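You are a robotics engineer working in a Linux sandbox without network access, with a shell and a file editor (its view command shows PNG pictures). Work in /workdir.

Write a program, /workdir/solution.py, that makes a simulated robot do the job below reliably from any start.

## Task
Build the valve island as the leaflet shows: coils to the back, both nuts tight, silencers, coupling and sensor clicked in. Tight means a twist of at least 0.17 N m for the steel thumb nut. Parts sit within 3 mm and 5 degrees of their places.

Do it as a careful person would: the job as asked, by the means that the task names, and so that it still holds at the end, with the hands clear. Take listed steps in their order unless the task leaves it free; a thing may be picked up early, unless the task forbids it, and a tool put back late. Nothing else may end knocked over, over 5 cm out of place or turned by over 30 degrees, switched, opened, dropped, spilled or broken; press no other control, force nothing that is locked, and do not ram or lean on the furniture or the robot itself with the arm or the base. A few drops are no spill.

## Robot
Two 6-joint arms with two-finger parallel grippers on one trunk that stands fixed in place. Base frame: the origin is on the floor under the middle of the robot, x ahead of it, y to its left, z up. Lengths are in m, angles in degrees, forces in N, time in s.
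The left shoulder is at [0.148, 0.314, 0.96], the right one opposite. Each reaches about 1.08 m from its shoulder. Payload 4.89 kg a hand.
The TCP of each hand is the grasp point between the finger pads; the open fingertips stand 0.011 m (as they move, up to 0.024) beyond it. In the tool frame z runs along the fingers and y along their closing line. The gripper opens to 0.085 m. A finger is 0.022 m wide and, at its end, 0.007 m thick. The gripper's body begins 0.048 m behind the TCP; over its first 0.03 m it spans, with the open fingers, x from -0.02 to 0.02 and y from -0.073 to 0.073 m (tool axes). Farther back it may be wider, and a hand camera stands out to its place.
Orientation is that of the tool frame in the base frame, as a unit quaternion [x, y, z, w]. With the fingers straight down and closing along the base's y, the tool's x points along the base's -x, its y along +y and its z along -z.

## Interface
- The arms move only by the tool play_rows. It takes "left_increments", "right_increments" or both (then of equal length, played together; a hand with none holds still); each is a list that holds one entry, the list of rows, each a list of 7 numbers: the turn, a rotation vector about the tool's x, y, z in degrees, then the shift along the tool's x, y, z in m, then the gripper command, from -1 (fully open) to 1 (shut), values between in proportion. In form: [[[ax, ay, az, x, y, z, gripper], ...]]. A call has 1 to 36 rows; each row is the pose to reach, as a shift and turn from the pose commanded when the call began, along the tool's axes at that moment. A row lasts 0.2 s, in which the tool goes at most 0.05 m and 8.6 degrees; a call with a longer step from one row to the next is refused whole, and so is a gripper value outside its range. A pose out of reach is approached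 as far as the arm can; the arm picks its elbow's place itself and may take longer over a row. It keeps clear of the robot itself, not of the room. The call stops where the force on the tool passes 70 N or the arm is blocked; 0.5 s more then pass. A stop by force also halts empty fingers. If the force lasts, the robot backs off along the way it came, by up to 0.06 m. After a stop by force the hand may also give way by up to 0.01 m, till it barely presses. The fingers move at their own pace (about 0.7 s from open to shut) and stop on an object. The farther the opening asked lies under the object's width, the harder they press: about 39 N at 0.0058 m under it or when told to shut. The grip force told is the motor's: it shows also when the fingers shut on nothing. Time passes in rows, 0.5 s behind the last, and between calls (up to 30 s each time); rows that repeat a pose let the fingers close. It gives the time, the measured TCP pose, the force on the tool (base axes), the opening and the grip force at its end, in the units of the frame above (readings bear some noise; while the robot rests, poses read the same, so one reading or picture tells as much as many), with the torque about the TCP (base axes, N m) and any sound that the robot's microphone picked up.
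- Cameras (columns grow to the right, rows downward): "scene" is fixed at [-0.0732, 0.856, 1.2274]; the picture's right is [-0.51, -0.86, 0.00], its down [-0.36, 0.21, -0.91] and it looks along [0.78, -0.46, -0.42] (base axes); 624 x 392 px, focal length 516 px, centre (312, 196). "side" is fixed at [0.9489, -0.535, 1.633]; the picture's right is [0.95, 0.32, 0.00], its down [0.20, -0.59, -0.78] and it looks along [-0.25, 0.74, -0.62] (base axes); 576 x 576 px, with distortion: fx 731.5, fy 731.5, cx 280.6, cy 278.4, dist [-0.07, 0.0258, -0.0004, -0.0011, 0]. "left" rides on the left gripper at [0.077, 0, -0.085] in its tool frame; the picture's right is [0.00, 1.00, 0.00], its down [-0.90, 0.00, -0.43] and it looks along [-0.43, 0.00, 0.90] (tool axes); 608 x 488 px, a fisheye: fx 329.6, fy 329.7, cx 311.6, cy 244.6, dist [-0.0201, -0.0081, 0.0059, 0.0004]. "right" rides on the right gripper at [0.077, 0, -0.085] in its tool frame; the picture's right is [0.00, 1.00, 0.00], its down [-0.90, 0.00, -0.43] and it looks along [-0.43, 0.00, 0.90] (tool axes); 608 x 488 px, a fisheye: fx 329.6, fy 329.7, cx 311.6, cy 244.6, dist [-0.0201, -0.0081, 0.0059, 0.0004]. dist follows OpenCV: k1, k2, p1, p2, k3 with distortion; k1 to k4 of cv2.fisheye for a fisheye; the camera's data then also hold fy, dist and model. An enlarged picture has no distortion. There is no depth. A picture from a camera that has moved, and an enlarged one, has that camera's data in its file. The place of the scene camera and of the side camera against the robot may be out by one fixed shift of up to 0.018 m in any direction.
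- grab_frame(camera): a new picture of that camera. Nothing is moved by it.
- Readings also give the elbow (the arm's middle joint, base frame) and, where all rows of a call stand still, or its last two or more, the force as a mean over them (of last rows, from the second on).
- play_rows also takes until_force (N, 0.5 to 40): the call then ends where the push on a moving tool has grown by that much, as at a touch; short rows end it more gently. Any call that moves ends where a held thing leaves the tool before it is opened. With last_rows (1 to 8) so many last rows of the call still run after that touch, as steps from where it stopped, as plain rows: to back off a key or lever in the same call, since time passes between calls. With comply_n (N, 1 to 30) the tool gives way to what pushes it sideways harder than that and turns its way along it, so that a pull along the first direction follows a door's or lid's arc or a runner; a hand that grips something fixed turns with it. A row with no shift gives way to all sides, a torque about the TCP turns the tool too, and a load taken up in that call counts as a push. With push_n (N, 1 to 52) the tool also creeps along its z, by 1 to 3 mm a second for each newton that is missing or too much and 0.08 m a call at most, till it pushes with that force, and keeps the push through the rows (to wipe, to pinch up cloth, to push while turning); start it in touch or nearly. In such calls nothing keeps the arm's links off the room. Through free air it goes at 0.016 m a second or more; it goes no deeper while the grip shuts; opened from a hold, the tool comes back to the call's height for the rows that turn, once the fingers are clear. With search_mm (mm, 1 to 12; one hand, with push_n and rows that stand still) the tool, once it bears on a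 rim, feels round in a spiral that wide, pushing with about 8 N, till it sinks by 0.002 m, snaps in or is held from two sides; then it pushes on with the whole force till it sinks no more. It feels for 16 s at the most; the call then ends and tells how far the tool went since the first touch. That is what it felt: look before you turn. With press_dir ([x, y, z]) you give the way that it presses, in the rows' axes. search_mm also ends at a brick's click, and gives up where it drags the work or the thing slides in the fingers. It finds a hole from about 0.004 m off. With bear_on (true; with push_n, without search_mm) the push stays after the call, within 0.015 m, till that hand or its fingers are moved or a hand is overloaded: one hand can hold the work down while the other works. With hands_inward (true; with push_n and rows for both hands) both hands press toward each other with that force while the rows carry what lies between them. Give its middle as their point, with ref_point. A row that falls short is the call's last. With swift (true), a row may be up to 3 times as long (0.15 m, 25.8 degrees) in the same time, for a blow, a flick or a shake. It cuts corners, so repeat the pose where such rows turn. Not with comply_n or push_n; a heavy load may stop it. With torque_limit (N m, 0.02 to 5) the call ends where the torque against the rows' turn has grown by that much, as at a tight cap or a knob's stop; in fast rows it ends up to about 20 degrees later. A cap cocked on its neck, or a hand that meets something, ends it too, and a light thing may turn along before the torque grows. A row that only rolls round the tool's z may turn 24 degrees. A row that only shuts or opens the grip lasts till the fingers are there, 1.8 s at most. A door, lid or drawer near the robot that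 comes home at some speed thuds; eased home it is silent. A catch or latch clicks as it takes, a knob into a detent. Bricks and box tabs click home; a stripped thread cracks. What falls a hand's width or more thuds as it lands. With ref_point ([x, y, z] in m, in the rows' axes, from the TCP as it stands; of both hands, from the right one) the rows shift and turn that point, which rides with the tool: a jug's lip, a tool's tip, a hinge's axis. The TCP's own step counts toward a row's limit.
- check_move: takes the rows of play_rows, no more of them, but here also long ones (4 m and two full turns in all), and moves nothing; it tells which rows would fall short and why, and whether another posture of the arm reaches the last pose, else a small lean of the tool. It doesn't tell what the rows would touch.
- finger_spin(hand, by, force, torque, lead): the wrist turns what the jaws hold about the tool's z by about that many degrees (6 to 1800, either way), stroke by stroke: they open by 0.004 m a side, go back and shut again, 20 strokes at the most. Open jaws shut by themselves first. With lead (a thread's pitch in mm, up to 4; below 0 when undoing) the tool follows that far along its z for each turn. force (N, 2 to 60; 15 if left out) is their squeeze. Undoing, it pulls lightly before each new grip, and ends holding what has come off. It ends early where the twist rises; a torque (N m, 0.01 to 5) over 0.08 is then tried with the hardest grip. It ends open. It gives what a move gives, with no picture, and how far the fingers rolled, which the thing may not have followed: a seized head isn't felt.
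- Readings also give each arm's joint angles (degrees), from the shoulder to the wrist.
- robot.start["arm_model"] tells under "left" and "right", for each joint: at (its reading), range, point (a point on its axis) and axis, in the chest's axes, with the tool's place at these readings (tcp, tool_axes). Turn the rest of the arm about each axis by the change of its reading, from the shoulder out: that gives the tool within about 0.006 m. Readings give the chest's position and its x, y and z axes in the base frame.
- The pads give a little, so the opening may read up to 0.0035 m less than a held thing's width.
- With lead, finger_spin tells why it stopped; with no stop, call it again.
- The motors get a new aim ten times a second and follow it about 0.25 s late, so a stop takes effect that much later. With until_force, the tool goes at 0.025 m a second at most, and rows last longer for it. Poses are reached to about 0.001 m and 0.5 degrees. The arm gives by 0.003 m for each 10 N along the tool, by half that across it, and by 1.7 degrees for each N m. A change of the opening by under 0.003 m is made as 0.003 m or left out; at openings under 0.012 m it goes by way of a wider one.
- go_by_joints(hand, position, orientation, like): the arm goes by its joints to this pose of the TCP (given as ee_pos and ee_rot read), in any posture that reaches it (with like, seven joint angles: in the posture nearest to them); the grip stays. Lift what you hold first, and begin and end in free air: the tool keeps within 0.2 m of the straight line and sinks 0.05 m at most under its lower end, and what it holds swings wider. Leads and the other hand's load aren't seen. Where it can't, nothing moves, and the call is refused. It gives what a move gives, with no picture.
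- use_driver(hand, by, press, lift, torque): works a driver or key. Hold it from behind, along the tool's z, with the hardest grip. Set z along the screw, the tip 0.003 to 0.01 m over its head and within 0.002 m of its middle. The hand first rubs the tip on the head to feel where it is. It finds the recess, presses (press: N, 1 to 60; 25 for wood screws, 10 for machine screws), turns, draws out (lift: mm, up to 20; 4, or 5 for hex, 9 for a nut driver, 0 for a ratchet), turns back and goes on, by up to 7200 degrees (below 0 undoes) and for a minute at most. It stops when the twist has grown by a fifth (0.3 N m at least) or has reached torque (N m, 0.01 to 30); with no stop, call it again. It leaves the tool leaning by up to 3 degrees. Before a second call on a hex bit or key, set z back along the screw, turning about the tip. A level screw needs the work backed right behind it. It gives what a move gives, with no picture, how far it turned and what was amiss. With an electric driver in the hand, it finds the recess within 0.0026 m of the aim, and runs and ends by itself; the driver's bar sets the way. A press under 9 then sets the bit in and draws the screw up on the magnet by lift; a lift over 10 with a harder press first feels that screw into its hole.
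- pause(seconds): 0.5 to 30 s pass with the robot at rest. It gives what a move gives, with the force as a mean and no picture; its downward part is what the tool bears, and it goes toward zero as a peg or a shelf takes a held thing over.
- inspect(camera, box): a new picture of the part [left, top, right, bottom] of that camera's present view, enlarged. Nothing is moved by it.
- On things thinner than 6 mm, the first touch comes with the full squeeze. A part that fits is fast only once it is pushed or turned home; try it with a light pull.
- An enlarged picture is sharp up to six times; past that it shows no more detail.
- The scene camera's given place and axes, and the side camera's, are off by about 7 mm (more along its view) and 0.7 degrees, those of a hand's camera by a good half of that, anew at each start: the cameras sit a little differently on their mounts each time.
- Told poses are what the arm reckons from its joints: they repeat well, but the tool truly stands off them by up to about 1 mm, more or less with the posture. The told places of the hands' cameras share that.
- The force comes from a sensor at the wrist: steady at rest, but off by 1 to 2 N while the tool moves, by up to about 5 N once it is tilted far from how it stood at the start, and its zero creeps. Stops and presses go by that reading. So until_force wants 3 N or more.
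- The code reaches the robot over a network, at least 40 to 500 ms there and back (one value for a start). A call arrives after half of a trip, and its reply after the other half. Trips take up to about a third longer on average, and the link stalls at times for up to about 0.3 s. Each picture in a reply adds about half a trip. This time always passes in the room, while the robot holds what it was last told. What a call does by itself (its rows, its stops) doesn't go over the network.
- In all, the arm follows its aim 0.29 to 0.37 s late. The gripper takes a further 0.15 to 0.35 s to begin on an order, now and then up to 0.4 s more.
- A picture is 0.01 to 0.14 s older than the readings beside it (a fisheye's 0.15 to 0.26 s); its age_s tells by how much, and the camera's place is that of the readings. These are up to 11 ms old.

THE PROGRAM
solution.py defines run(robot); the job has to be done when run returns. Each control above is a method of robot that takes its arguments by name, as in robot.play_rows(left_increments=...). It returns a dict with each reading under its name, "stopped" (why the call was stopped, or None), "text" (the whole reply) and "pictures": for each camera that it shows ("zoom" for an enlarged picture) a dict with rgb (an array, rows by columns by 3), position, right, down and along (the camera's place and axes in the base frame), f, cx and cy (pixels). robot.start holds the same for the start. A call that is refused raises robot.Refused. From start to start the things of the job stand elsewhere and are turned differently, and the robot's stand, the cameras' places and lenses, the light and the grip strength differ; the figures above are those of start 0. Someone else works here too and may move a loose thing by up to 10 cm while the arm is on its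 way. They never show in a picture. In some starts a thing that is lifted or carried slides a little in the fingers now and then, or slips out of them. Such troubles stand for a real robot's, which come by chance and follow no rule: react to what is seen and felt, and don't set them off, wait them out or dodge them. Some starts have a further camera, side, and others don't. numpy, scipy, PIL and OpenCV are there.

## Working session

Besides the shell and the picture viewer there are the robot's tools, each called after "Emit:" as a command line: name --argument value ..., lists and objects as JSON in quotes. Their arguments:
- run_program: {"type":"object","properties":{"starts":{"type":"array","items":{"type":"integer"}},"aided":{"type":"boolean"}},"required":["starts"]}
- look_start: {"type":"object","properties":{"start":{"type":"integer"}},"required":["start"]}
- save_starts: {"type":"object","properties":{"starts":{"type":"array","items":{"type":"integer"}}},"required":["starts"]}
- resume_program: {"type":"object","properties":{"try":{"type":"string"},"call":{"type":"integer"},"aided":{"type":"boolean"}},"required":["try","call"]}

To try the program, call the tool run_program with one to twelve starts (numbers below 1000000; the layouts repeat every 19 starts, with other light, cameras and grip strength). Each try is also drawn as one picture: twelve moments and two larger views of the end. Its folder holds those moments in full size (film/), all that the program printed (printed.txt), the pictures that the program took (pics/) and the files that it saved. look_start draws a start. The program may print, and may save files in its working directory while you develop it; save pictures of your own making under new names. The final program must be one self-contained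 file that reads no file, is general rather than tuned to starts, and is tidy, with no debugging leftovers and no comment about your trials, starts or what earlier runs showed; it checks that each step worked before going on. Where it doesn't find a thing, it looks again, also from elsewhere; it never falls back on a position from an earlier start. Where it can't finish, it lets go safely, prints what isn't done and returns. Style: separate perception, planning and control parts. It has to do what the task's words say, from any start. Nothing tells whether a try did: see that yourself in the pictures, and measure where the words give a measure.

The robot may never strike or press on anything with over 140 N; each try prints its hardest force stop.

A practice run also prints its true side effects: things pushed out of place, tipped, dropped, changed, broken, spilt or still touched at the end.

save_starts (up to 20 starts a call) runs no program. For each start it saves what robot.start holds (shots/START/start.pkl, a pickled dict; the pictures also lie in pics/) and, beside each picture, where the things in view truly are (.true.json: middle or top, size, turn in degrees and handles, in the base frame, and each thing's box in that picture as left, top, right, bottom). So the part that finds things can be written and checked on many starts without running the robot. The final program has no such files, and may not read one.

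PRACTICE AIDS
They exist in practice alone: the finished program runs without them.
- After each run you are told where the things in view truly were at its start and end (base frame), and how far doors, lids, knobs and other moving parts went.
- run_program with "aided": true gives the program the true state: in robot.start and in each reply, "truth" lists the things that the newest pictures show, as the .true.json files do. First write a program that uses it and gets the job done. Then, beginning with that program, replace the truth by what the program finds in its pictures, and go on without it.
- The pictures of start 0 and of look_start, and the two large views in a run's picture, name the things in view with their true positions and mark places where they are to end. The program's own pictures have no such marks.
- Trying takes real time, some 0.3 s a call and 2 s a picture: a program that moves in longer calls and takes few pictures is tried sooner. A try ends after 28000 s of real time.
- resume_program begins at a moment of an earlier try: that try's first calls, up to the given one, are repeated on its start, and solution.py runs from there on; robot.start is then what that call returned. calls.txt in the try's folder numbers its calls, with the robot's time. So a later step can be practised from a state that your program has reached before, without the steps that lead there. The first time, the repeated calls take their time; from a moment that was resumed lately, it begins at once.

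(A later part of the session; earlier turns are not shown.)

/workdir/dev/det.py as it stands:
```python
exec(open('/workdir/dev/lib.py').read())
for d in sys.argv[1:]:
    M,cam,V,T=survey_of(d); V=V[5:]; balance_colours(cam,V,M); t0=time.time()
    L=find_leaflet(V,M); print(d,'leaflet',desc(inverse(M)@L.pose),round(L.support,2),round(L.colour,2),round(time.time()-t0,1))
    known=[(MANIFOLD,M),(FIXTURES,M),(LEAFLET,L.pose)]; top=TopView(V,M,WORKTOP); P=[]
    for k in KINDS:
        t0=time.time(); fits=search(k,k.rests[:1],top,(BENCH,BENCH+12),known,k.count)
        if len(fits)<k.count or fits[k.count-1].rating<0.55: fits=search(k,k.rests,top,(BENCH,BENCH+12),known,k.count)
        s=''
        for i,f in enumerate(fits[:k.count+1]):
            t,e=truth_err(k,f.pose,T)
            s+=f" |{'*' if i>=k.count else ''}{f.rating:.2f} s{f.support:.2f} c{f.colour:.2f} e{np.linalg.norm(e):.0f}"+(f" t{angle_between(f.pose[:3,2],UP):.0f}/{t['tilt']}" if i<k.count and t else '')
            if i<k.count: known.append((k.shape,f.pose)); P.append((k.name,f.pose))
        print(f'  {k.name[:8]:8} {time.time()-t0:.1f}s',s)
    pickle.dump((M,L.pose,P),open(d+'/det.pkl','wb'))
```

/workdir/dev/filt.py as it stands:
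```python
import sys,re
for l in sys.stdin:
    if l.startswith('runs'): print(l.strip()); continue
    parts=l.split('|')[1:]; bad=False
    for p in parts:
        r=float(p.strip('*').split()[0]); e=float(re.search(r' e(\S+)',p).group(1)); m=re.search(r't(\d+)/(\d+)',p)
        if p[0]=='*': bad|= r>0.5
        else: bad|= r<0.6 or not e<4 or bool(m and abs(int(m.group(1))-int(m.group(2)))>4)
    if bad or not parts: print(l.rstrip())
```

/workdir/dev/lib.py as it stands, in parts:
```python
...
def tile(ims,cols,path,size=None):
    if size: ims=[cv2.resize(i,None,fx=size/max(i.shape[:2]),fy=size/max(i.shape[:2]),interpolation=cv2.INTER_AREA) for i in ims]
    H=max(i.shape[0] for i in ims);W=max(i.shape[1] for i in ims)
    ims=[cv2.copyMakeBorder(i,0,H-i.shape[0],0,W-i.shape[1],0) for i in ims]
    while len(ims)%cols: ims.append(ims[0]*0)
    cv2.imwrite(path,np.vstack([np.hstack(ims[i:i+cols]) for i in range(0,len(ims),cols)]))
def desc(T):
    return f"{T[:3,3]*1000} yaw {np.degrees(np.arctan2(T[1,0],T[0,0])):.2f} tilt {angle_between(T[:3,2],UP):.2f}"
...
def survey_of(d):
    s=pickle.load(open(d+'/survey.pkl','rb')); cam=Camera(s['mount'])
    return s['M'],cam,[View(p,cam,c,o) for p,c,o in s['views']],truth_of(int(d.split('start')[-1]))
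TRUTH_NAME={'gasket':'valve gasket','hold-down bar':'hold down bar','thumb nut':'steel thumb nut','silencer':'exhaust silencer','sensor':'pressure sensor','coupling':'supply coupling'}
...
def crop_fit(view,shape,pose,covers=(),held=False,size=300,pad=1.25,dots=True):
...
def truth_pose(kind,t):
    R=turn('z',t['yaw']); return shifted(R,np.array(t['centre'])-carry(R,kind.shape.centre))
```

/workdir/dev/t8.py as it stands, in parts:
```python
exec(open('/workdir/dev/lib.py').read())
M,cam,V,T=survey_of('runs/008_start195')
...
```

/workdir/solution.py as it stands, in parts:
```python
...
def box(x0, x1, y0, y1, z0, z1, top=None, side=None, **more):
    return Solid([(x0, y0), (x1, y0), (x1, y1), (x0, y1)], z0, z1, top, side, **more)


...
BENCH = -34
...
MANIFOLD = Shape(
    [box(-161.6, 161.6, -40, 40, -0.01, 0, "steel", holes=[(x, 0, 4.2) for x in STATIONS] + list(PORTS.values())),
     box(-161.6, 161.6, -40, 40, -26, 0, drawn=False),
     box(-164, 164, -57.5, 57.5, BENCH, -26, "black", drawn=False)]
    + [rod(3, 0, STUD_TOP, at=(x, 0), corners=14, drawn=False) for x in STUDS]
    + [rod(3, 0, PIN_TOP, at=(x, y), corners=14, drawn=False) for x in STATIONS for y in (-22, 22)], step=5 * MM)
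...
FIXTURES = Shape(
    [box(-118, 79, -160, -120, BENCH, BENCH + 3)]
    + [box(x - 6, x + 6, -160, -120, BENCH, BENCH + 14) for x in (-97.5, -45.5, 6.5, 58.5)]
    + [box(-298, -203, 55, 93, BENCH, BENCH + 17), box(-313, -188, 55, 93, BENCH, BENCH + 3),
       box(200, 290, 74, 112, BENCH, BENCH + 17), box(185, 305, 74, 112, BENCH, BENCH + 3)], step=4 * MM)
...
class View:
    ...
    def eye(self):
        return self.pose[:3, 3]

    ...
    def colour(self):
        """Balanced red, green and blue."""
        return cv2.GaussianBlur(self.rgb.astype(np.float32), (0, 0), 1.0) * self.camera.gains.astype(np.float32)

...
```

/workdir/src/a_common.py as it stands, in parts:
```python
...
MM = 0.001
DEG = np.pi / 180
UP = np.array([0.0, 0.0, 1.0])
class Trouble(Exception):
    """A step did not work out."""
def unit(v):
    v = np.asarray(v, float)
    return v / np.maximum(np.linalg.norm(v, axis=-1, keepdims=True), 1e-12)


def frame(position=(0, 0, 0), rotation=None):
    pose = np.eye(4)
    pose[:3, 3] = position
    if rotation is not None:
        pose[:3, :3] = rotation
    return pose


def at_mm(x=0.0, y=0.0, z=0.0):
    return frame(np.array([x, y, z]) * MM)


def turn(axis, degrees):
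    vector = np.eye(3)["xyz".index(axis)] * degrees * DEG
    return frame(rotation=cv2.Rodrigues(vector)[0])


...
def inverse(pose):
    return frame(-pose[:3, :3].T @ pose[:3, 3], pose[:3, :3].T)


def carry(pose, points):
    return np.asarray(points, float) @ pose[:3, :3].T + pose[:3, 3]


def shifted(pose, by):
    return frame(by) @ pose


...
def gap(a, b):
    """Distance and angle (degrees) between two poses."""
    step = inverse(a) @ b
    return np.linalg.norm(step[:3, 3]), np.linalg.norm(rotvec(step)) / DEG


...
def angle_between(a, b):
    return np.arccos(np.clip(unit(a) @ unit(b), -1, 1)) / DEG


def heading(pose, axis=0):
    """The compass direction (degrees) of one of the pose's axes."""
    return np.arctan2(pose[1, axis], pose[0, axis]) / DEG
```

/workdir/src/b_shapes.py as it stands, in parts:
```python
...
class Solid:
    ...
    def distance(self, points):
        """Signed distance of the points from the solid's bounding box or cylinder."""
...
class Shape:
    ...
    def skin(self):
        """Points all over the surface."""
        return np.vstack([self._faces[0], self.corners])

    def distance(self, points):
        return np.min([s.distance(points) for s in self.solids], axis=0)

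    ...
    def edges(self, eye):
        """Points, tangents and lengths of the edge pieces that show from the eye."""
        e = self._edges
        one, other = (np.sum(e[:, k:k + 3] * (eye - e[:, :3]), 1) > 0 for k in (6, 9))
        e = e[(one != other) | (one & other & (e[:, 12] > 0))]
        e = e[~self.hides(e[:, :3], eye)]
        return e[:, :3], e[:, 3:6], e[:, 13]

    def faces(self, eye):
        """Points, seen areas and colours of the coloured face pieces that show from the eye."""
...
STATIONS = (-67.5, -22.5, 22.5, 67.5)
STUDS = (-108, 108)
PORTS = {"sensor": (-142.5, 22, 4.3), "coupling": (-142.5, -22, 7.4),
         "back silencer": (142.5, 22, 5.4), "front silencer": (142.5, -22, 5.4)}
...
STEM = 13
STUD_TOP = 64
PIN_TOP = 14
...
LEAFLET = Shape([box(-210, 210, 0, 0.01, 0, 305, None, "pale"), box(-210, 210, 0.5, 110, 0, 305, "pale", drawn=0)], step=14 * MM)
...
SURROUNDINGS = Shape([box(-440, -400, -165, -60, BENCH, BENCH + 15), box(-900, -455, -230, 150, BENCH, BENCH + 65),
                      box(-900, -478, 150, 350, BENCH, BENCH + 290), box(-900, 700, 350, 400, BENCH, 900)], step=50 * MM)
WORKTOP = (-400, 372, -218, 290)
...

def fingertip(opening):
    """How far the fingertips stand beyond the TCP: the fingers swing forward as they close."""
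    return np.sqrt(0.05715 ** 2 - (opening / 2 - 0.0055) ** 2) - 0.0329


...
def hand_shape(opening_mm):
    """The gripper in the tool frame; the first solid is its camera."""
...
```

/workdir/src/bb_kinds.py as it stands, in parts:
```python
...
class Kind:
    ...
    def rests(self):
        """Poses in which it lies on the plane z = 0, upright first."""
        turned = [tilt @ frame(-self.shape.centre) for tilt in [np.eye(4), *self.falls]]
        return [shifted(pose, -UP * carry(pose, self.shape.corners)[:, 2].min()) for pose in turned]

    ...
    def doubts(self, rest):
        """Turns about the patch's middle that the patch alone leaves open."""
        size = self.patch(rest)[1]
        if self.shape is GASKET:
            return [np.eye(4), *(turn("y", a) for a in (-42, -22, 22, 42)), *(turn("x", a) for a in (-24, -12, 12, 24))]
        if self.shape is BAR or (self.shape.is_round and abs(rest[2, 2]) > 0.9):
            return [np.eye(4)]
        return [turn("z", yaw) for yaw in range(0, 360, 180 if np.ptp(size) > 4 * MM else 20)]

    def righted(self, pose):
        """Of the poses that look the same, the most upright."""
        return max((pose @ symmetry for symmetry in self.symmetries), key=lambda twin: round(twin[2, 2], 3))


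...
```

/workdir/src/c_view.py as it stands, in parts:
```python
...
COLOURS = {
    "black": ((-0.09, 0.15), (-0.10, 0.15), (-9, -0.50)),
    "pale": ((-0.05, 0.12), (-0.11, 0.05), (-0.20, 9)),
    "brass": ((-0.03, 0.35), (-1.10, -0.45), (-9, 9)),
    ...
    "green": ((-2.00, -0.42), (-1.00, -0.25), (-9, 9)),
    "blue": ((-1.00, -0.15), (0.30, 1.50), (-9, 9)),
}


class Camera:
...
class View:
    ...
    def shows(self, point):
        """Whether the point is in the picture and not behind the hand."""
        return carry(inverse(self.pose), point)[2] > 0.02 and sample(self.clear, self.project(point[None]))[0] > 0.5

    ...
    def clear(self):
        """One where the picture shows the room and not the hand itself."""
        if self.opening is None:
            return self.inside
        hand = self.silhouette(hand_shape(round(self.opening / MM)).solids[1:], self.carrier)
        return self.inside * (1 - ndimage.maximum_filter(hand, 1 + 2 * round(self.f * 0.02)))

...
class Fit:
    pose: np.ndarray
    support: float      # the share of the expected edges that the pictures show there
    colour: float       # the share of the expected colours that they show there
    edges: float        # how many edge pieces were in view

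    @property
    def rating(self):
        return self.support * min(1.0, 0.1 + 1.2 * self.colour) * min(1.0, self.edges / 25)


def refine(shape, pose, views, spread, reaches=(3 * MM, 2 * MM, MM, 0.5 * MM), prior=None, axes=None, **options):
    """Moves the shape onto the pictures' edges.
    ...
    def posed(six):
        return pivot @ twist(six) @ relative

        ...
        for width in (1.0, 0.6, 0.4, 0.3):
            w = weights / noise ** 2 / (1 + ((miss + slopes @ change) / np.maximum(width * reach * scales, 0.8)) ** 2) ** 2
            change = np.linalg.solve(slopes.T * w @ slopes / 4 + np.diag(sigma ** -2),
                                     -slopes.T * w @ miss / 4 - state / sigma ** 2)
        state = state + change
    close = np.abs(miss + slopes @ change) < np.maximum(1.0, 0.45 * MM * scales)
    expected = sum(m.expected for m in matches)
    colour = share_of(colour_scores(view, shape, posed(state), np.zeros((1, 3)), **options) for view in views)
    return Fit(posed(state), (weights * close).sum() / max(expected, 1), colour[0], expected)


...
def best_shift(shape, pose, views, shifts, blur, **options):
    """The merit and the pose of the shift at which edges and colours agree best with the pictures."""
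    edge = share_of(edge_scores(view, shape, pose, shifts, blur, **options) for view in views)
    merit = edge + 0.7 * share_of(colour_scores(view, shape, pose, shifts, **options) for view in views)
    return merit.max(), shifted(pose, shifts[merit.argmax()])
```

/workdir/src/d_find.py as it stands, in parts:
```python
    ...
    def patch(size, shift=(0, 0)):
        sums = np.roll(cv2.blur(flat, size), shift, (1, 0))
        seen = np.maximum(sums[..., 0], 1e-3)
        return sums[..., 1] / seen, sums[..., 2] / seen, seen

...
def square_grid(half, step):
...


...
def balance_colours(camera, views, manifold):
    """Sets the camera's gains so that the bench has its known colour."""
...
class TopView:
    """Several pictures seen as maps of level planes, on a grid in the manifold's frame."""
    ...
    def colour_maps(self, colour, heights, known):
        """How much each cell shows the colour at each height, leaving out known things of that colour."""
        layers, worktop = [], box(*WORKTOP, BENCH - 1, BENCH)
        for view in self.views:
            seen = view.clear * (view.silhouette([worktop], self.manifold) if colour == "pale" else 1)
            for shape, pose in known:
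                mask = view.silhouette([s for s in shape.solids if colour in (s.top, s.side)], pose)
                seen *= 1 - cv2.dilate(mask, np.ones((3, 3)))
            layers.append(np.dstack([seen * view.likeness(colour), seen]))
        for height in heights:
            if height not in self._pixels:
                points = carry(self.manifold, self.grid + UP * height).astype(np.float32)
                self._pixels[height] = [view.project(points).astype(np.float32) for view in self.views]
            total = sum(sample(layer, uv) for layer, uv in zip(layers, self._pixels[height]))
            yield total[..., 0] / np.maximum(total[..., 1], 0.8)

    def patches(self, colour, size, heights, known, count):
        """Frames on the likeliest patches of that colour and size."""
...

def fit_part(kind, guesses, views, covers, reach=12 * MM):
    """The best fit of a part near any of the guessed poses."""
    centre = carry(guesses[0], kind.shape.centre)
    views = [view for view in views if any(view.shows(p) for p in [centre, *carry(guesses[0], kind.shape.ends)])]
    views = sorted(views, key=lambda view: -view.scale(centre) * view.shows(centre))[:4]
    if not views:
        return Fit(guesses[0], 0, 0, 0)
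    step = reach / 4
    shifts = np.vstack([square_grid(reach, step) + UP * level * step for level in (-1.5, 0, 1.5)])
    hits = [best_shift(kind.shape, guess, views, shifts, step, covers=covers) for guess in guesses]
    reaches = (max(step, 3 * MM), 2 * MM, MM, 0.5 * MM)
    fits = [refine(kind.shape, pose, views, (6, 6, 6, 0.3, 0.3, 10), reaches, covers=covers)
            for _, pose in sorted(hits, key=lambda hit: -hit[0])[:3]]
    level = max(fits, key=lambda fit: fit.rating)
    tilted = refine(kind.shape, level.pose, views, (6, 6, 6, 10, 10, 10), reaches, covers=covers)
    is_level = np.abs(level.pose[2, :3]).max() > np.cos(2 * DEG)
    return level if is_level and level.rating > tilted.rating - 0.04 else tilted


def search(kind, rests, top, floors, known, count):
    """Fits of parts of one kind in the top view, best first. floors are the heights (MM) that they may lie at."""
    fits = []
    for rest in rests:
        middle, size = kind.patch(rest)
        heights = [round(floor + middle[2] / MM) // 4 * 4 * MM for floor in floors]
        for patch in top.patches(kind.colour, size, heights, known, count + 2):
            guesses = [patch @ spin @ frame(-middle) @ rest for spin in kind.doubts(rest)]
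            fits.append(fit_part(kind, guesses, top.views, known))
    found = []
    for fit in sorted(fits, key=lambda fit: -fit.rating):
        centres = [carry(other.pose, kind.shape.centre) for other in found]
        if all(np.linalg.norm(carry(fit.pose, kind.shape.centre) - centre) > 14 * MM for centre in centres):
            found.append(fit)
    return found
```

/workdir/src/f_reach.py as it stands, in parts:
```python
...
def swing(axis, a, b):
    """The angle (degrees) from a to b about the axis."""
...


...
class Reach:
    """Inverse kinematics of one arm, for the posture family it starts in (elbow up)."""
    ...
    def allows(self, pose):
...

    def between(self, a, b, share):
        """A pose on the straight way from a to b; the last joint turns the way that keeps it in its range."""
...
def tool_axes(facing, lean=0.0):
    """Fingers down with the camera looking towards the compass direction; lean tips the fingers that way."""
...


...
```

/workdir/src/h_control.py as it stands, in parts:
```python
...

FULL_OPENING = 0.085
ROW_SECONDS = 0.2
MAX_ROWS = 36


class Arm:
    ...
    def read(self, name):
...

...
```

View /tmp/a.png

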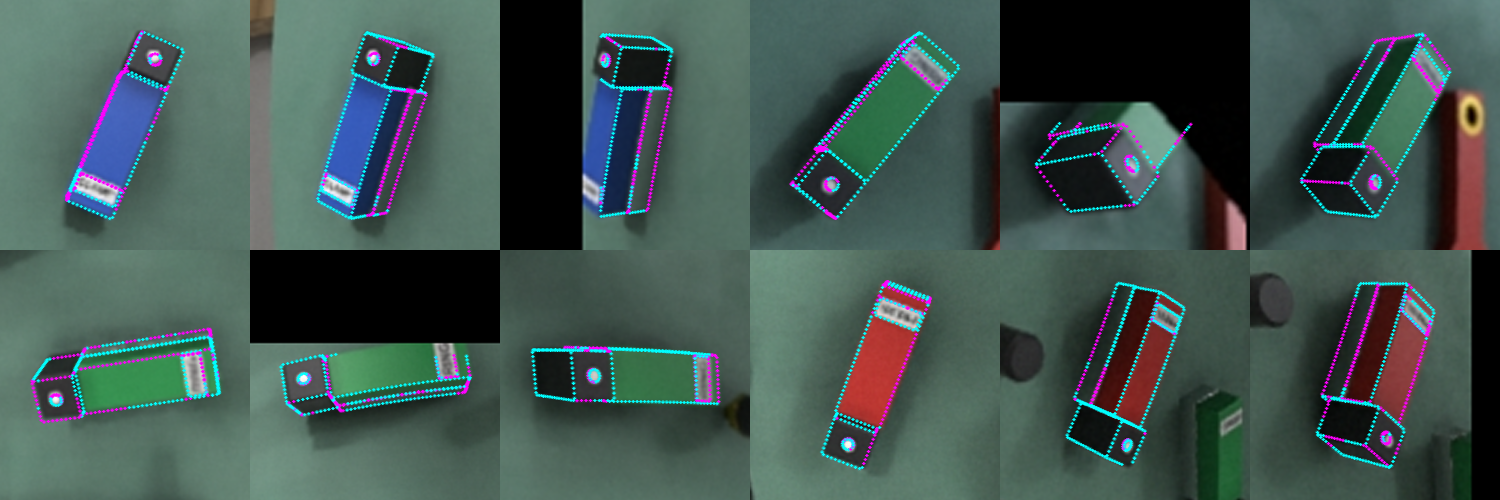

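```bash
cd /workdir && python3 - <<'E'
s=open('src/bb_kinds.py').read()
s=s.replace('''        return [turn("z", yaw) for yaw in range(0, 360, 180 if np.ptp(size) > 4 * MM else 20)]''','''        if size.max() > 1.7 * size.min():
            return [turn("z", half + yaw) for half in (0, 180) for yaw in (-26, -13, 0, 13, 26)]
        return [turn("z", yaw) for yaw in range(0, 360, 20)]''')
open('src/bb_kinds.py','w').write(s)
s=open('src/c_view.py').read()
s=s.replace('''"pale": ((-0.05, 0.12), (-0.11, 0.05), (-0.20, 9)),''','''"pale": ((-0.06, 0.12), (-0.11, 0.05), (-0.45, 9)),''')
s=s.replace('''    "blue": ((-1.00, -0.15), (0.30, 1.50), (-9, 9)),
}
''','''    "blue": ((-1.00, -0.15), (0.30, 1.50), (-9, 9)),
}
LOOKALIKES = {"pale": "black", "brass": "yellow", "orange": "red", "red": "orange"}
''')
s=s.replace('''    edges: float        # how many edge pieces were in view
''','''    seen: float         # how many times over all the pictures together had it in view
''')
s=s.replace("min(1.0, self.edges / 25)","min(1.0, self.seen / 0.8)")
s=s.replace('''    return Fit(posed(state), (weights * close).sum() / max(expected, 1), colour[0], expected)''','''    whole = np.mean([np.minimum(shape.edges(carry(inverse(pose), view.eye))[2] / shape.step, 1).sum() for view in views])
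    return Fit(posed(state), (weights * close).sum() / max(expected, 1), colour[0], expected / whole)''')
open('src/c_view.py','w').write(s)
s=open('src/d_find.py').read()
s=s.replace('''        layers, worktop = [], box(*WORKTOP, BENCH - 1, BENCH)
''','''        layers, worktop, alike = [], box(*WORKTOP, BENCH - 1, BENCH), {colour, LOOKALIKES.get(colour, colour)}
''')
s=s.replace("if colour in (s.top, s.side)], pose)","if alike & {s.top, s.side}], pose)")
s=s.replace('''def search(kind''','''def lies_well(shape, pose, manifold, known):
    """Whether a thing can lie there: on the bench or on something known, and not inside it."""
    points = carry(pose, shape.skin)
    x, y, _ = carry(inverse(manifold) @ pose, shape.centre) / MM
    above_bench = points[:, 2].min() - manifold[2, 3] - BENCH * MM
    nearest = min(above_bench, *(other.distance(carry(inverse(place), points)).min() for other, place in known))
    return WORKTOP[0] < x < WORKTOP[1] and WORKTOP[2] < y < WORKTOP[3] and abs(nearest) < 5 * MM


def search(kind''')
s=s.replace('''        if all(np.linalg.norm(carry(fit.pose, kind.shape.centre) - centre) > 14 * MM for centre in centres):
''','''        is_new = all(np.linalg.norm(carry(fit.pose, kind.shape.centre) - centre) > 14 * MM for centre in centres)
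        if is_new and lies_well(kind.shape, fit.pose, top.manifold, known):
''')
open('src/d_find.py','w').write(s)
E
(python3 dev/det.py runs/008_start19* runs/007_start{6,9} > /tmp/o1.txt & python3 dev/det.py runs/008_start20* runs/007_start{1,4} > /tmp/o2.txt; wait); cat /tmp/o1.txt /tmp/o2.txt | python3 dev/filt.py | grep -B1 '^  ' | grep -v '^--' | cut -c1-150
```

```text
runs/008_start190 leaflet [-12.82 152.41 -32.19] yaw -0.36 tilt 20.72 0.88 0.91 2.7
  blue val 1.7s  |0.71 s0.71 c0.84 e3 t6/0
  sensor   0.7s  |0.57 s0.66 c0.64 e3 t0/0 |*0.27 s0.30 c0.67 e168
runs/008_start192 leaflet [-18.64 150.82 -31.26] yaw 1.35 tilt 20.96 0.86 0.91 2.9
  blue val 3.3s  |0.86 s0.86 c0.88 e1 t5/0
  hold-dow 1.9s  |0.88 s0.88 c0.87 e1 t0/0 |*0.71 s0.72 c0.74 e39
runs/008_start197 leaflet [-48.22 148.96 -30.97] yaw 2.24 tilt 20.98 0.9 0.92 2.9
  yellow v 4.7s  |0.77 s0.77 c0.87 e2 t5/0 |*0.14 s0.33 c0.28 e324
runs/008_start198 leaflet [ -0.95 125.85 -31.78] yaw 1.34 tilt 20.85 0.88 0.94 2.3
  red valv 19.5s  |0.66 s0.66 c0.75 e3 t178/0 |*0.02 s0.12 c0.08 e128
runs/007_start6 leaflet [  3.45 159.2  -32.25] yaw 1.18 tilt 20.75 0.96 0.89 1.7
  gasket   7.9s  |0.80 s0.80 c0.94 e1 t0/0 |0.78 s0.78 c0.90 e1 t24/24 |0.68 s0.68 c0.82 e1 t0/0 |0.23 s0.37 c0.44 e24 t24/24
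runs/008_start200 leaflet [-44.26 149.93 -32.15] yaw 3.29 tilt 20.89 0.83 0.92 2.5
  yellow v 33.1s  |0.52 s0.52 c0.78 e1 t0/0 |*0.16 s0.25 c0.44 e37
runs/008_start201 leaflet [-48.48 146.85 -32.08] yaw 3.24 tilt 20.91 0.73 0.91 2.3
  sensor   3.1s  |0.54 s0.72 c0.54 e2 t0/0 |*0.21 s0.27 c0.57 e211
runs/008_start202 leaflet [-19.34 152.02 -31.98] yaw 2.97 tilt 20.80 0.63 0.92 2.4
  yellow v 4.8s  |0.59 s0.59 c0.82 e0 t0/0 |*0.05 s0.18 c0.15 e159
runs/007_start1 leaflet [-30.75 153.66 -33.29] yaw -1.85 tilt 20.65 0.98 0.83 1.7
  yellow v 3.4s  |0.87 s0.87 c0.77 e2 t7/0
  sensor   1.7s  |0.14 s0.22 c0.45 e528 t0/0 |*0.10 s0.18 c0.37 e637
```

```bash
cd /workdir && cat > dev/t6.py <<'E'
exec(open('/workdir/dev/lib.py').read())
K={k.name:k for k in KINDS}; ims=[]
for d,n,j,upto in (('runs/007_start6','gasket',None,4),('runs/007_start1','sensor',0,11),('runs/008_start198','red valve',0,1),('runs/008_start200','yellow valve',0,2)):
    M,cam,V,T=survey_of(d); V=V[5:]; balance_colours(cam,V,M); k=K[n]
    M,L,P=pickle.load(open(d+'/det.pkl','rb')); known=[(MANIFOLD,M),(FIXTURES,M),(LEAFLET,L)]+[(K[a].shape,p) for a,p in P[:upto]]
    t=[t for t in T if t['name']==TRUTH_NAME.get(n,n) and (j is not None or t['tilt']==26)][0]
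    p=truth_pose(k,t); top=TopView(V,M,WORKTOP)
    mid,size=k.patch(k.rests[0]); hs=[round(f+mid[2]/MM)//4*4*MM for f in(BENCH,BENCH+12)]
    print(n,[desc(inverse(p)@q) for q in top.patches(k.colour,size,hs,known,k.count+2)])
    f=fit_part(k,[p@frame(k.shape.centre)@s@frame(-k.shape.centre) for s in k.doubts(k.rests[0])],V,known); print('  ',f.rating,f.support,f.colour,desc(inverse(p)@f.pose),lies_well(k.shape,f.pose,M,known),[round(o.distance(carry(inverse(q)@f.pose,k.shape.skin)).min()*1000,1) for o,q in known[:3]])
    p=f.pose
    vs=[v for v in V if v.shows(carry(p,K[n].shape.centre))][:3]
    ims+=[crop_fit(v,K[n].shape,p,size=250,pad=1.6) for v in vs]+[np.zeros((250,250,3),np.uint8)]*(3-len(vs))
tile(ims,6,'/tmp/a.png')
E
python3 dev/t6.py
```

```text
gasket ['[102.26  39.54   0.9 ] yaw 2.88 tilt 0.00', '[158.07  24.82   0.9 ] yaw 2.88 tilt 0.00', '[-0.85 -0.69  0.9 ] yaw 9.35 tilt 0.00', '[54.33 -2.92  0.9 ] yaw 9.35 tilt 0.00', '[85.91 16.19  0.9 ] yaw 99.91 tilt 0.00', '[ 22.62 -19.53 -11.1 ] yaw 86.97 tilt 0.00']
   0.7829072953141042 0.7829072953141042 0.9174942242571797 [ 0.69  0.03 -0.09] yaw 0.17 tilt 25.28 True [np.float64(71.2), np.float64(0.4), np.float64(285.0)]
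sensor ['[277.01 166.41  49.73] yaw -63.06 tilt 0.00', '[ 523.05 -350.73   37.73] yaw -63.06 tilt 0.00', '[ 469.81 -245.99   37.73] yaw -63.06 tilt 0.00']
   0.48735798504354055 0.7903879275138203 0.43050504914354115 [-0.05 -0.22 -1.33] yaw -3.10 tilt 0.04 True [np.float64(42.2), np.float64(85.0), np.float64(190.2)]
red valve ['[-2.27  4.42 41.84] yaw -179.82 tilt 0.00', '[ -31.15 -153.69   41.84] yaw 94.98 tilt 0.00', '[ -57.36 -140.91   41.84] yaw -173.27 tilt 0.00']
   0.7349373148483981 0.7349373148483981 0.8844513834827742 [ 0.34  0.14 -0.44] yaw 0.20 tilt 0.08 True [np.float64(90.1), np.float64(68.9), np.float64(261.5)]
yellow valve ['[-0.69 13.18 30.29] yaw -179.05 tilt 0.00', '[ 86.53 119.98  30.29] yaw -172.49 tilt 0.00', '[ 85.02 134.9   30.29] yaw -172.49 tilt 0.00']
   0.5212540895270625 0.5212540895270625 0.7822873098760029 [-0.92 -0.68 -0.27] yaw -0.81 tilt 0.07 True [np.float64(2.8), np.float64(47.5), np.float64(134.0)]
```

View /tmp/a.png

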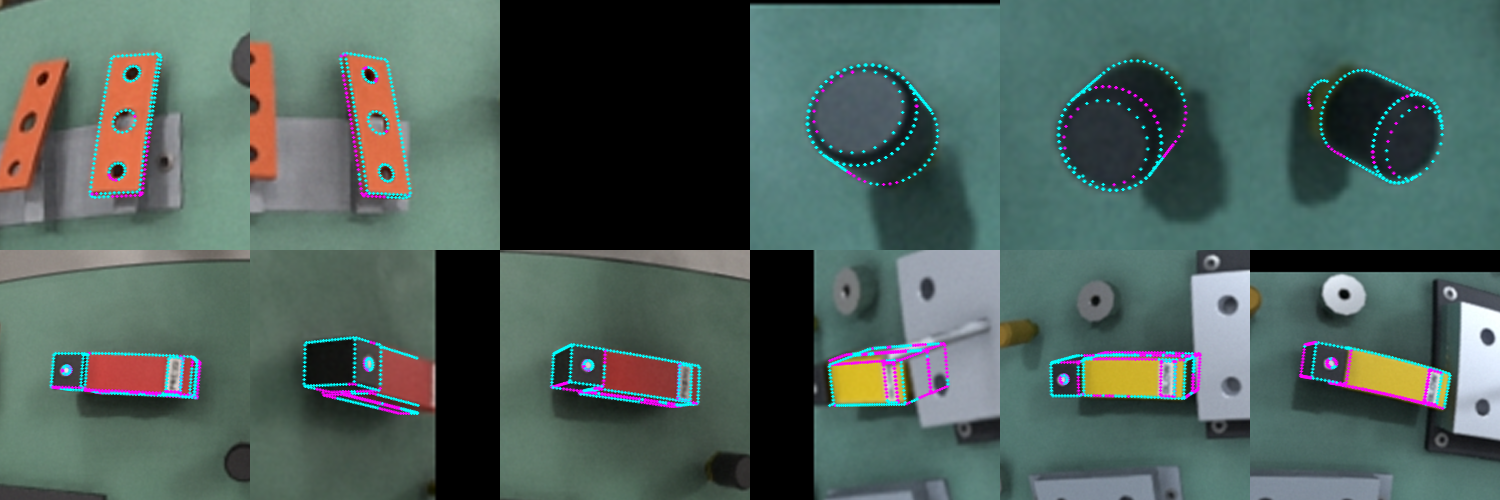

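```bash
cd /workdir && python3 - <<'E'
s=open('src/c_view.py').read()
s=s.replace('"black": ((-0.09, 0.15), (-0.10, 0.15), (-9, -0.50)),','"black": ((-0.10, 0.15), (-0.10, 0.15), (-9, -0.30)),')
open('src/c_view.py','w').write(s)
s=open('src/d_find.py').read()
old=s[s.index("    shifts = np.vstack([square_grid(reach, step)"):s.index("def lies_well")]
s=s.replace(old,'''    shifts = np.vstack([square_grid(reach, step) + UP * level * step for level in (-4, -2, 0, 2, 4)])
    hits = [best_shift(kind.shape, guess, views, shifts, step, covers=covers) for guess in guesses]
    reaches, fits = (max(1.5 * step, 3 * MM), 2 * MM, MM, 0.5 * MM), []
    for _, pose in sorted(hits, key=lambda hit: -hit[0])[:3]:
        fit = refine(kind.shape, pose, views, (6, 6, 6, 0.3, 0.3, 10), reaches, covers=covers)
        tilted = refine(kind.shape, fit.pose, views, (6, 6, 6, 10, 10, 10), reaches, covers=covers)
        fits.append(fit if is_level(fit.pose) and fit.rating > tilted.rating - 0.05 else tilted)
        if fits[-1].rating > 0.8 and len(fits) > 1:
            break
    return max(fits, key=lambda fit: fit.rating)


''')
s=s.replace('''def fit_part(''','''def is_level(pose):
    return np.abs(pose[2, :3]).max() > np.cos(2 * DEG)


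def fit_part(''')
open('src/d_find.py','w').write(s)
E
(python3 dev/det.py runs/008_start19* runs/007_start{6,9} > /tmp/o1.txt & python3 dev/det.py runs/008_start20* runs/007_start{1,4} > /tmp/o2.txt; wait); cat /tmp/o1.txt /tmp/o2.txt | python3 dev/filt.py | grep -B1 '^  ' | grep -v '^--' | cut -c1-150; head -11 /tmp/o1.txt | cut -c1-60
```

```text
runs/008_start190 leaflet [-12.82 152.41 -32.19] yaw -0.36 tilt 20.72 0.88 0.91 2.9
  blue val 2.4s  |0.71 s0.71 c0.86 e3 t6/0
  sensor   0.6s  |0.58 s0.65 c0.66 e3 t0/0
runs/008_start192 leaflet [-18.64 150.82 -31.26] yaw 1.35 tilt 20.96 0.86 0.91 2.2
  blue val 4.0s  |0.86 s0.86 c0.90 e2 t6/0
  hold-dow 1.9s  |0.88 s0.88 c0.88 e1 t0/0 |*0.71 s0.72 c0.74 e45
  thumb nu 6.3s  |0.78 s0.78 c0.97 e0 t0/0 |0.64 s0.64 c0.98 e10 t85/0 |*0.26 s0.26 c0.93 e202
runs/008_start197 leaflet [-48.22 148.96 -30.97] yaw 2.24 tilt 20.98 0.9 0.92 2.2
  yellow v 6.1s  |0.77 s0.77 c0.88 e2 t5/0 |*0.14 s0.31 c0.28 e324
runs/008_start200 leaflet [-44.26 149.93 -32.15] yaw 3.29 tilt 20.89 0.83 0.92 2.9
  yellow v 45.3s  |0.54 s0.57 c0.72 e3 t178/0 |*0.18 s0.28 c0.44 e37
runs/008_start201 leaflet [-48.48 146.85 -32.08] yaw 3.24 tilt 20.91 0.73 0.91 2.2
  sensor   0.6s  |0.57 s0.72 c0.58 e2 t0/0
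runs/007_start1 leaflet [-30.75 153.66 -33.29] yaw -1.85 tilt 20.65 0.98 0.83 1.7
  yellow v 4.7s  |0.87 s0.87 c0.79 e2 t7/0
  sensor   0.5s  |0.57 s0.80 c0.51 e1 t0/0
runs/008_start190 leaflet [-12.82 152.41 -32.19] yaw -0.36 t
  blue val 2.4s  |0.71 s0.71 c0.86 e3 t6/0
  red valv 7.3s  |0.73 s0.73 c0.82 e1 t1/0 |*0.10 s0.22 c0.2
  yellow v 8.1s  |0.67 s0.67 c0.82 e1 t0/0
  green va 6.5s  |0.74 s0.74 c0.85 e2 t4/0
  gasket   6.4s  |0.85 s0.85 c0.92 e2 t0/0 |0.82 s0.82 c0.91
  hold-dow 1.8s  |0.81 s0.81 c0.89 e2 t0/0 |*0.25 s0.38 c0.5
  silencer 0.9s  |0.76 s0.76 c0.86 e1 t0/0 |0.73 s0.73 c0.84
  sensor   0.6s  |0.58 s0.65 c0.66 e3 t0/0
  coupling 0.7s  |0.76 s0.76 c0.99 e1 t0/0 |*0.36 s0.36 c0.8
  thumb nu 1.0s  |0.74 s0.74 c1.00 e2 t0/0 |0.74 s0.74 c1.00
```

```bash
cd /workdir && cat > src/e_scene.py <<'E'
@dataclass(eq=False)
class Place:
    """Where a part belongs, in the manifold's frame."""
    name: str
    kind: Kind
    pose: np.ndarray
    entry: float        # how far (MM) above that it first meets its pins, stud or port


@dataclass(eq=False)
class Part:
    kind: Kind
    pose: np.ndarray = None     # None while it is lost or in the hand
    place: Place = None         # set once it is built in


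class Scene:
    """What is known about the bench."""

    def __init__(self, manifold, leaflet):
        self.manifold, self.leaflet = manifold, leaflet
        self.parts = [Part(kind) for kind in KINDS for _ in range(kind.count)]

    def things(self, without=None):
        """Pairs of shape and pose."""
        parts = [(p.kind.shape, p.pose) for p in self.parts if p.pose is not None and p is not without]
        return [(MANIFOLD, self.manifold), (FIXTURES, self.manifold), (LEAFLET, self.leaflet), *parts]

    def lost(self, kind):
        return [part for part in self.parts if part.kind is kind and part.pose is None]

    def search(self, views, kinds=KINDS, bounds=WORKTOP, floors=(BENCH, BENCH + 12), least=0.45):
        """Looks in the views for the lost parts of these kinds: standing upright first, then lying in any way."""
        top = TopView(views, self.manifold, bounds)
        for upright in (True, False):
            for kind in kinds:
                rests, lost = kind.rests[:1] if upright else kind.rests, self.lost(kind)
                for part, fit in zip(lost, search(kind, rests, top, floors, self.things(), len(lost)) if lost else ()):
                    if fit.rating > (least + 0.07 if upright else least):
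                        part.pose = kind.righted(fit.pose)

    def recheck(self, view, without=None):
        """Forgets where the loose parts are that the view should show plainly but does not. Returns them."""
        gone = []
        for part in self.parts:
            if part.pose is None or part.place or part is without or not view.shows(carry(part.pose, part.kind.shape.centre)):
                continue
            fit = refine(part.kind.shape, part.pose, [view], (1.5, 1.5, 1, 0.5, 0.5, 2), (2 * MM, MM), covers=self.things(part))
            if fit.seen > 0.6 and fit.support * min(1.0, 0.5 + fit.colour) < 0.35:
                gone.append(part)
        for part in gone:
            part.pose = None
        return gone
E
cat > src/g_plan.py <<'E'
class Obstacles:
    """Everything on the bench but one part, for clearance checks."""

    def __init__(self, scene, reach, without=None):
        self.reach, self.manifold = reach, scene.manifold
        self.to_bench = inverse(scene.manifold)
        things = [(shape, self.to_bench @ pose) for shape, pose in scene.things(without)] + [(SURROUNDINGS, np.eye(4))]
        self.solids = [(solid, inverse(pose)) for shape, pose in things for solid in shape.solids]
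        corners = [carry(pose, solid.corners) for shape, pose in things for solid in shape.solids]
        self.low, self.high = np.array([c.min(0) for c in corners]), np.array([c.max(0) for c in corners])

    def distance(self, pose, points, limit):
        """The least distance, up to the limit, between anything and the points carried by the pose."""
        points = carry(self.to_bench @ pose, points)
        close = ((self.low - limit < points.max(0)) & (self.high + limit > points.min(0))).all(1)
        for i in np.flatnonzero(close):
            near = points[((points > self.low[i] - limit) & (points < self.high[i] + limit)).all(1)]
            if len(near):
                solid, back = self.solids[i]
                limit = min(limit, solid.distance(carry(back, near)).min())
                if limit < 0:
                    break
        return limit

    def height(self, pose, points):
        return carry(self.to_bench @ pose, points)[:, 2].min() - BENCH * MM

    def arm_fits(self, tool):
        """Whether the arm reaches the pose with its wrist and forearm clear."""
        room, links = self.reach.LINK_RADIUS + 10 * MM, self.reach.posture(tool).links
        return self.reach.allows(tool) and min(self.height(np.eye(4), links), self.distance(np.eye(4), links, room)) >= room

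    def room(self, tool, points, limit):
        return min(self.height(tool, points), self.distance(tool, points, limit)) if self.arm_fits(tool) else -1

    def is_free(self, a, b, points, margin):
        distance, angle = gap(a, b)
        angle = max(angle, abs(self.reach.posture(a).roll - self.reach.posture(b).roll))
        shares = np.linspace(0, 1, 2 + int(distance / 0.012 + angle / 6))
        return all(self.room(self.reach.between(a, b, share), points, margin) >= margin for share in shares)

    def route(self, start, goal, points, margin=12 * MM):
        """Waypoints for the tool with the points that it carries: straight, or up, across and down."""
        ends = [self.room(pose, points, margin) for pose in (start, goal)]
        if min(ends) > 0 and self.is_free(start, goal, points, max(min(ends) - MM, 0.8 * min(ends))):
            return [goal]
        for rise in np.arange(0, 0.32, 0.02):
            level = max(start[2, 3], goal[2, 3]) + rise
            tops = [self.raised(pose, level) for pose in (start, goal)]
            for way in (tops, [tops[0], *map(self.drawn_forward, tops), tops[1]]):
                if all(self.is_free(a, b, points, margin) for a, b in zip(way, way[1:])):
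                    return [b for a, b in zip([start] + way, way) if gap(a, b) > (MM, 0)] + [goal]
        raise Trouble("there is no free way for the hand")

    def raised(self, pose, level):
        """The pose at that height, drawn towards the shoulder as far as the arm's reach demands."""
        pose = shifted(pose, UP * (level - pose[2, 3]))
        inward = unit((self.reach.points[0] - pose[:3, 3]) * [1, 1, 0])
        return next((near for step in np.arange(0, 0.1, 0.01) if self.reach.allows(near := shifted(pose, inward * step))), pose)

    def drawn_forward(self, pose):
        behind = max(0.0, (self.to_bench @ pose)[1, 3] - 0.02)
        return shifted(pose, -behind * self.manifold[:3, 1])

    def free_spots(self, radius, near, count=3):
        """Frames on the open bench, well within reach, where a part of that radius can be set down."""
        spots = []
        for x in range(WORKTOP[0] + 60, WORKTOP[1] - 60, 20):
            for y in range(WORKTOP[2] + 50, 130, 20):
                spot = self.manifold @ at_mm(x, y, BENCH)
                room = min(self.distance(spot, np.array([[0, 0, 0.002]]), 0.15), (y - WORKTOP[2]) * MM) - radius
                if self.reach.posture(shifted(tool_axes(heading(self.manifold, 1)), spot[:3, 3])).bend > 45:
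                    spots.append((min(room, 0.05) - 0.05 * np.linalg.norm(spot[:3, 3] - near), spot))
        found = []
        for _, spot in sorted(spots, key=lambda spot: -spot[0]):
            if len(found) < count and all(gap(spot, other)[0] > 0.06 for other in found):
                found.append(spot)
        return found


# ======================================================================================
# Planning: grasps
# ======================================================================================

PAD_WIDTH, PAD_LENGTH, PAD_THICKNESS = 22 * MM, 37 * MM, 7 * MM
FLOOR_GAP = 0.7 * MM
HOVER = 70 * MM
RELEASE_GAP = 3.5 * MM


@dataclass
class Grasp:
    tool: np.ndarray    # the tool's pose in the part's frame
    width: float
    cost: float


@dataclass
class Plan:
    grasp: Grasp
    opening: float      # of the fingers on the way in
    goal: np.ndarray    # where the part is taken
    cost: float
    final: bool = True  # False if it is only set down there, to be taken anew


def grasps(kind, pose, goal, lean_limit):
    """The ways to hold a part that suit both the way it lies and the way it is to lie."""
    downs = [-pose[2, :3], -goal[2, :3]]
    floors = [(kind.shape.corners @ down).max() for down in downs]
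    for way in kind.pinches:
        level = [down - (down @ way.across) * way.across for down in downs]
        if min(np.linalg.norm(down) for down in level) < 0.6:
            continue
        to_pick = swing(way.across, level[1], level[0])
        for angle in {*range(-50, 51, 10), -45, 45, round(to_pick), round(to_pick / 2)}:
            along = cv2.Rodrigues(way.across * angle * DEG)[0] @ unit(level[1])
            pick_lean, put_lean = (angle_between(along, down) for down in downs)
            if pick_lean <= 56 and put_lean <= lean_limit:
                cost = way.cost + (pick_lean / 30) ** 2 + (put_lean / 20) ** 2
                for across in (way.across, -way.across):
                    axes = np.column_stack([np.cross(across, along), across, along])
                    yield from pad_places(kind, way, axes, zip(downs, floors), cost)


def pad_places(kind, way, axes, floors, cost):
    """Grasps with the given tool axes, with the pads at various places on the part's faces."""
    face, floors = way.face @ axes, [(down @ axes, floor) for down, floor in floors]
    middle, reach = face.mean(0), np.abs(face[:, 0] - face[:, 0].mean()).max()
    whole = min(len(face), np.sum((np.abs(face[:, 0] - middle[0]) < PAD_WIDTH / 2) & (face[:, 2] < face[:, 2].min() + kind.depth * MM)) + 1)
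    for aside in np.arange(-24, 25, 4) * MM:
        if abs(aside) > max(reach - 6 * MM, 0 if kind.lean < 5 else 4.1 * MM):
            continue
        x = middle[0] + aside + kind.offset * MM
        within = face[np.abs(face[:, 0] - x) < PAD_WIDTH / 2 - MM]
        if not len(within):
            continue
        corner = np.array([PAD_WIDTH / 2, way.width / 2 + PAD_THICKNESS])
        deepest = min(within[:, 2].min() + kind.depth * MM,
                      *((floor - FLOOR_GAP - down[:2] @ (x, middle[1]) - np.abs(down[:2]) @ corner) / down[2]
                        for down, floor in floors))
        for tip in deepest - np.array([0, 3, 6, 9]) * MM:
            held = within[within[:, 2] < tip]
            if len(held) > 0.3 * whole and tip - held[:, 2].min() > 2.5 * MM:
                lever = np.linalg.norm(held.mean(0)[0] - middle[0] - kind.offset * MM)
                price = cost + 3 * max(0.0, 1 - len(held) / whole) + (lever / 0.016) ** 2 + abs(aside) / 0.016
                yield Grasp(frame(axes @ [x, middle[1], tip - fingertip(way.width)], axes), way.width, price)


def backed(tool, distance):
    return tool @ frame([0, 0, -distance])


def hand_cost(obstacles, tool, opening):
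    """How awkward it is to bring the hand to that pose along its fingers; infinite if it cannot get there."""
    hand, ample = hand_shape(round(opening / MM)), 6 * MM
    if not (obstacles.arm_fits(tool) and obstacles.arm_fits(backed(tool, HOVER))) or obstacles.height(tool, hand.corners) < 0:
        return np.inf
    room = obstacles.distance(tool, hand.skin, ample, ignore_low=True)
    for distance in (15 * MM, 35 * MM, HOVER):
        room = room if room < MM else min(room, obstacles.distance(backed(tool, distance), hand.skin[::3], ample))
    if room < MM or obstacles.height(tool, hand.solids[0].corners) < 15 * MM:
        return np.inf
    posture = obstacles.reach.posture(tool)
    return 0.2 * ((ample - room) / MM) ** 2 + 0.4 * (posture.roll / 150) ** 2 + max(0.0, 30 - posture.bend) / 15


def plan_move(kind, pose, goals, lean_limit, obstacles, tool_now):
    """The best way to take a part from where it lies to any of the goals, which all lie the same way up."""
    best = None
    for grasp in sorted(grasps(kind, pose, goals[0], lean_limit), key=lambda grasp: grasp.cost):
        bound = best.cost if best else np.inf
        if grasp.cost >= bound:
            break
        tool = pose @ grasp.tool
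        cost = grasp.cost + 0.5 * gap(tool_now, tool)[1] / 180
        choices = [(hand_cost(obstacles, tool, opening) + penalty, opening) for spare, penalty in ((12, 0), (7, 0.7))
                   for opening in [min(FULL_OPENING, grasp.width + spare * MM)]]
        pick_cost, opening = min(choices)
        for goal in goals if cost + pick_cost < bound else ():
            total = cost + pick_cost + hand_cost(obstacles, goal @ grasp.tool, min(FULL_OPENING, grasp.width + 2 * RELEASE_GAP))
            if total < bound:
                best, bound = Plan(grasp, opening, goal, total), total
    return best


def plan_part(part, place, obstacles, tool_now):
    """Plans to take the part straight to its place, or else to an open spot where it stands better."""
    kind = part.kind
    goals = [obstacles.manifold @ place.pose @ twin for twin in kind.symmetries if twin[2, 2] > 0]
    plan = plan_move(kind, part.pose, goals, kind.lean, obstacles, tool_now)
    if plan:
        return plan
    spots = obstacles.free_spots(kind.shape.radius, part.pose[:3, 3])
    for rest in sorted(kind.rests, key=lambda rest: -rest[2, 2]):
        if rest[2, 2] > part.pose[2, 2] - 0.3:
            goals = [spot @ turn("z", yaw) @ rest for spot in spots for yaw in range(0, 360, 45)]
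            plan = plan_move(kind, part.pose, goals, 56, obstacles, tool_now)
            if plan:
                plan.final = False
                return plan
    raise Trouble(f"the hand cannot get at the {kind.name}")
E
python3 - <<'E'
s=open('/workdir/src/g_plan.py').read()
s=s.replace(", ample, ignore_low=True)",", ample)")
open('/workdir/src/g_plan.py','w').write(s)
s=open('/workdir/src/h_control.py').read()
s=s.replace("FULL_OPENING = 0.085\n","")
open('/workdir/src/h_control.py','w').write(s)
s=open('/workdir/src/b_shapes.py').read()
s=s.replace('''def fingertip(opening):''','''FULL_OPENING = 0.085


def fingertip(opening):''')
open('/workdir/src/b_shapes.py','w').write(s)
E
cat >> src/e_scene.py <<'E'


def leaflet_steps():
    """The places in the order of the leaflet."""
    def port(name, kind):
        return Place(name, kind, at_mm(*PORTS[name][:2], -STEM) @ turn("z", 30), STEM)

    return [*(Place(f"gasket {i + 1}", GASKETS, at_mm(x), PIN_TOP) for i, x in enumerate(STATIONS)),
            *(Place(kind.name, kind, at_mm(x, 0, 4), PIN_TOP - 4) for kind, x in zip(VALVES, STATIONS)),
            port("back silencer", SILENCERS), port("front silencer", SILENCERS),
            port("sensor", SENSORS), port("coupling", COUPLINGS),
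            Place("hold-down bar", BARS, at_mm(0, 0, 38), STUD_TOP - 38),
            *(Place(f"{side} nut", NUTS, at_mm(x, 0, 48), STUD_TOP - 48) for side, x in zip(("left", "right"), STUDS))]
E
cat > dev/plan.py <<'E'
exec(open('/workdir/dev/lib.py').read())
st=pickle.load(open('shots/0/start.pkl','rb')); reach=Reach(st['arm_model']['left'],frame(st['chest position']))
for d in sys.argv[1:]:
    M,L,P=pickle.load(open(d+'/det.pkl','rb')); sc=Scene(M,L)
    for n,p in P:
        k=[k for k in KINDS if k.name==n][0]; sc.lost(k)[0].pose=k.righted(p)
    now=shifted(tool_axes(45),M[:3,3]+[0,0,.15]); print(d)
    for pl in leaflet_steps():
        t0=time.time(); part=[p for p in sc.parts if p.kind is pl.kind and not p.place][0]; ob=Obstacles(sc,reach,part)
        try: plan=plan_part(part,pl,ob,now)
        except Trouble as e: print('   ',pl.name,e,time.time()-t0); part.pose=M@pl.pose; part.place=pl; continue
        a,b=part.pose@plan.grasp.tool,plan.goal@plan.grasp.tool; g=plan.grasp
        print(f"   {pl.name:14} {time.time()-t0:4.1f}s cost {plan.cost:.1f}/{g.cost:.1f} w{g.width*1000:.0f} o{plan.opening*1000:.0f} lean {angle_between(a[:3,2],-UP):.0f}/{angle_between(b[:3,2],-UP):.0f} tip {carry(g.tool,[0,0,fingertip(g.width)])*1000} face {heading(inverse(M)@b):.0f} {'' if plan.final else 'STAGE'}")
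        part.pose=M@pl.pose; part.place=pl
E
python3 dev/plan.py runs/008_start190
```

```text
runs/008_start190
   gasket 1        0.6s cost 4.1/1.3 w62 o74 lean 0/0 tip [0.  0.  0.7] face 180 
   gasket 2        2.0s cost 4.7/2.0 w62 o74 lean 0/0 tip [-4.   0.   0.7] face 180 
   gasket 3        0.4s cost 4.1/1.4 w62 o74 lean 10/0 tip [0.   0.   0.74] face 180 
   gasket 4        1.7s cost 6.7/1.9 w22 o34 lean 14/20 tip [ 0.   -5.15  4.46] face -90 
   blue valve      0.9s cost 1.8/1.2 w21 o33 lean 11/10 tip [ 0.    1.01 22.75] face -90 
   red valve       0.2s cost 0.8/0.3 w21 o33 lean 1/0 tip [ 0.  0. 15.] face -90 
   yellow valve    0.2s cost 0.8/0.3 w21 o33 lean 0/0 tip [ 0.  0. 15.] face 90 
   green valve     0.5s cost 1.5/1.2 w21 o33 lean 11/10 tip [ 0.    1.01 22.75] face -90 
   back silencer   0.2s cost 0.2/0.2 w16 o28 lean 0/0 tip [ 0.  0. 22.] face -120 
   front silencer  0.2s cost 0.3/0.2 w16 o28 lean 0/0 tip [ 0.  0. 22.] face 180 
   sensor          0.5s cost 0.5/0.4 w21 o33 lean 0/0 tip [ 0. -4. 24.] face -60 
   coupling        0.5s cost 0.2/0.2 w19 o31 lean 0/0 tip [ 0.  0. 21.] face -120 
   hold-down bar   0.4s cost 1.4/0.4 w18 o30 lean 10/10 tip [-18.9    0.     8.52] face 180 
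   left nut        0.2s cost 0.4/0.2 w24 o36 lean 0/0 tip [0. 0. 4.] face 180 
   right nut       0.1s cost 0.4/0.2 w24 o36 lean 0/0 tip [0. 0. 4.] face 180 
```

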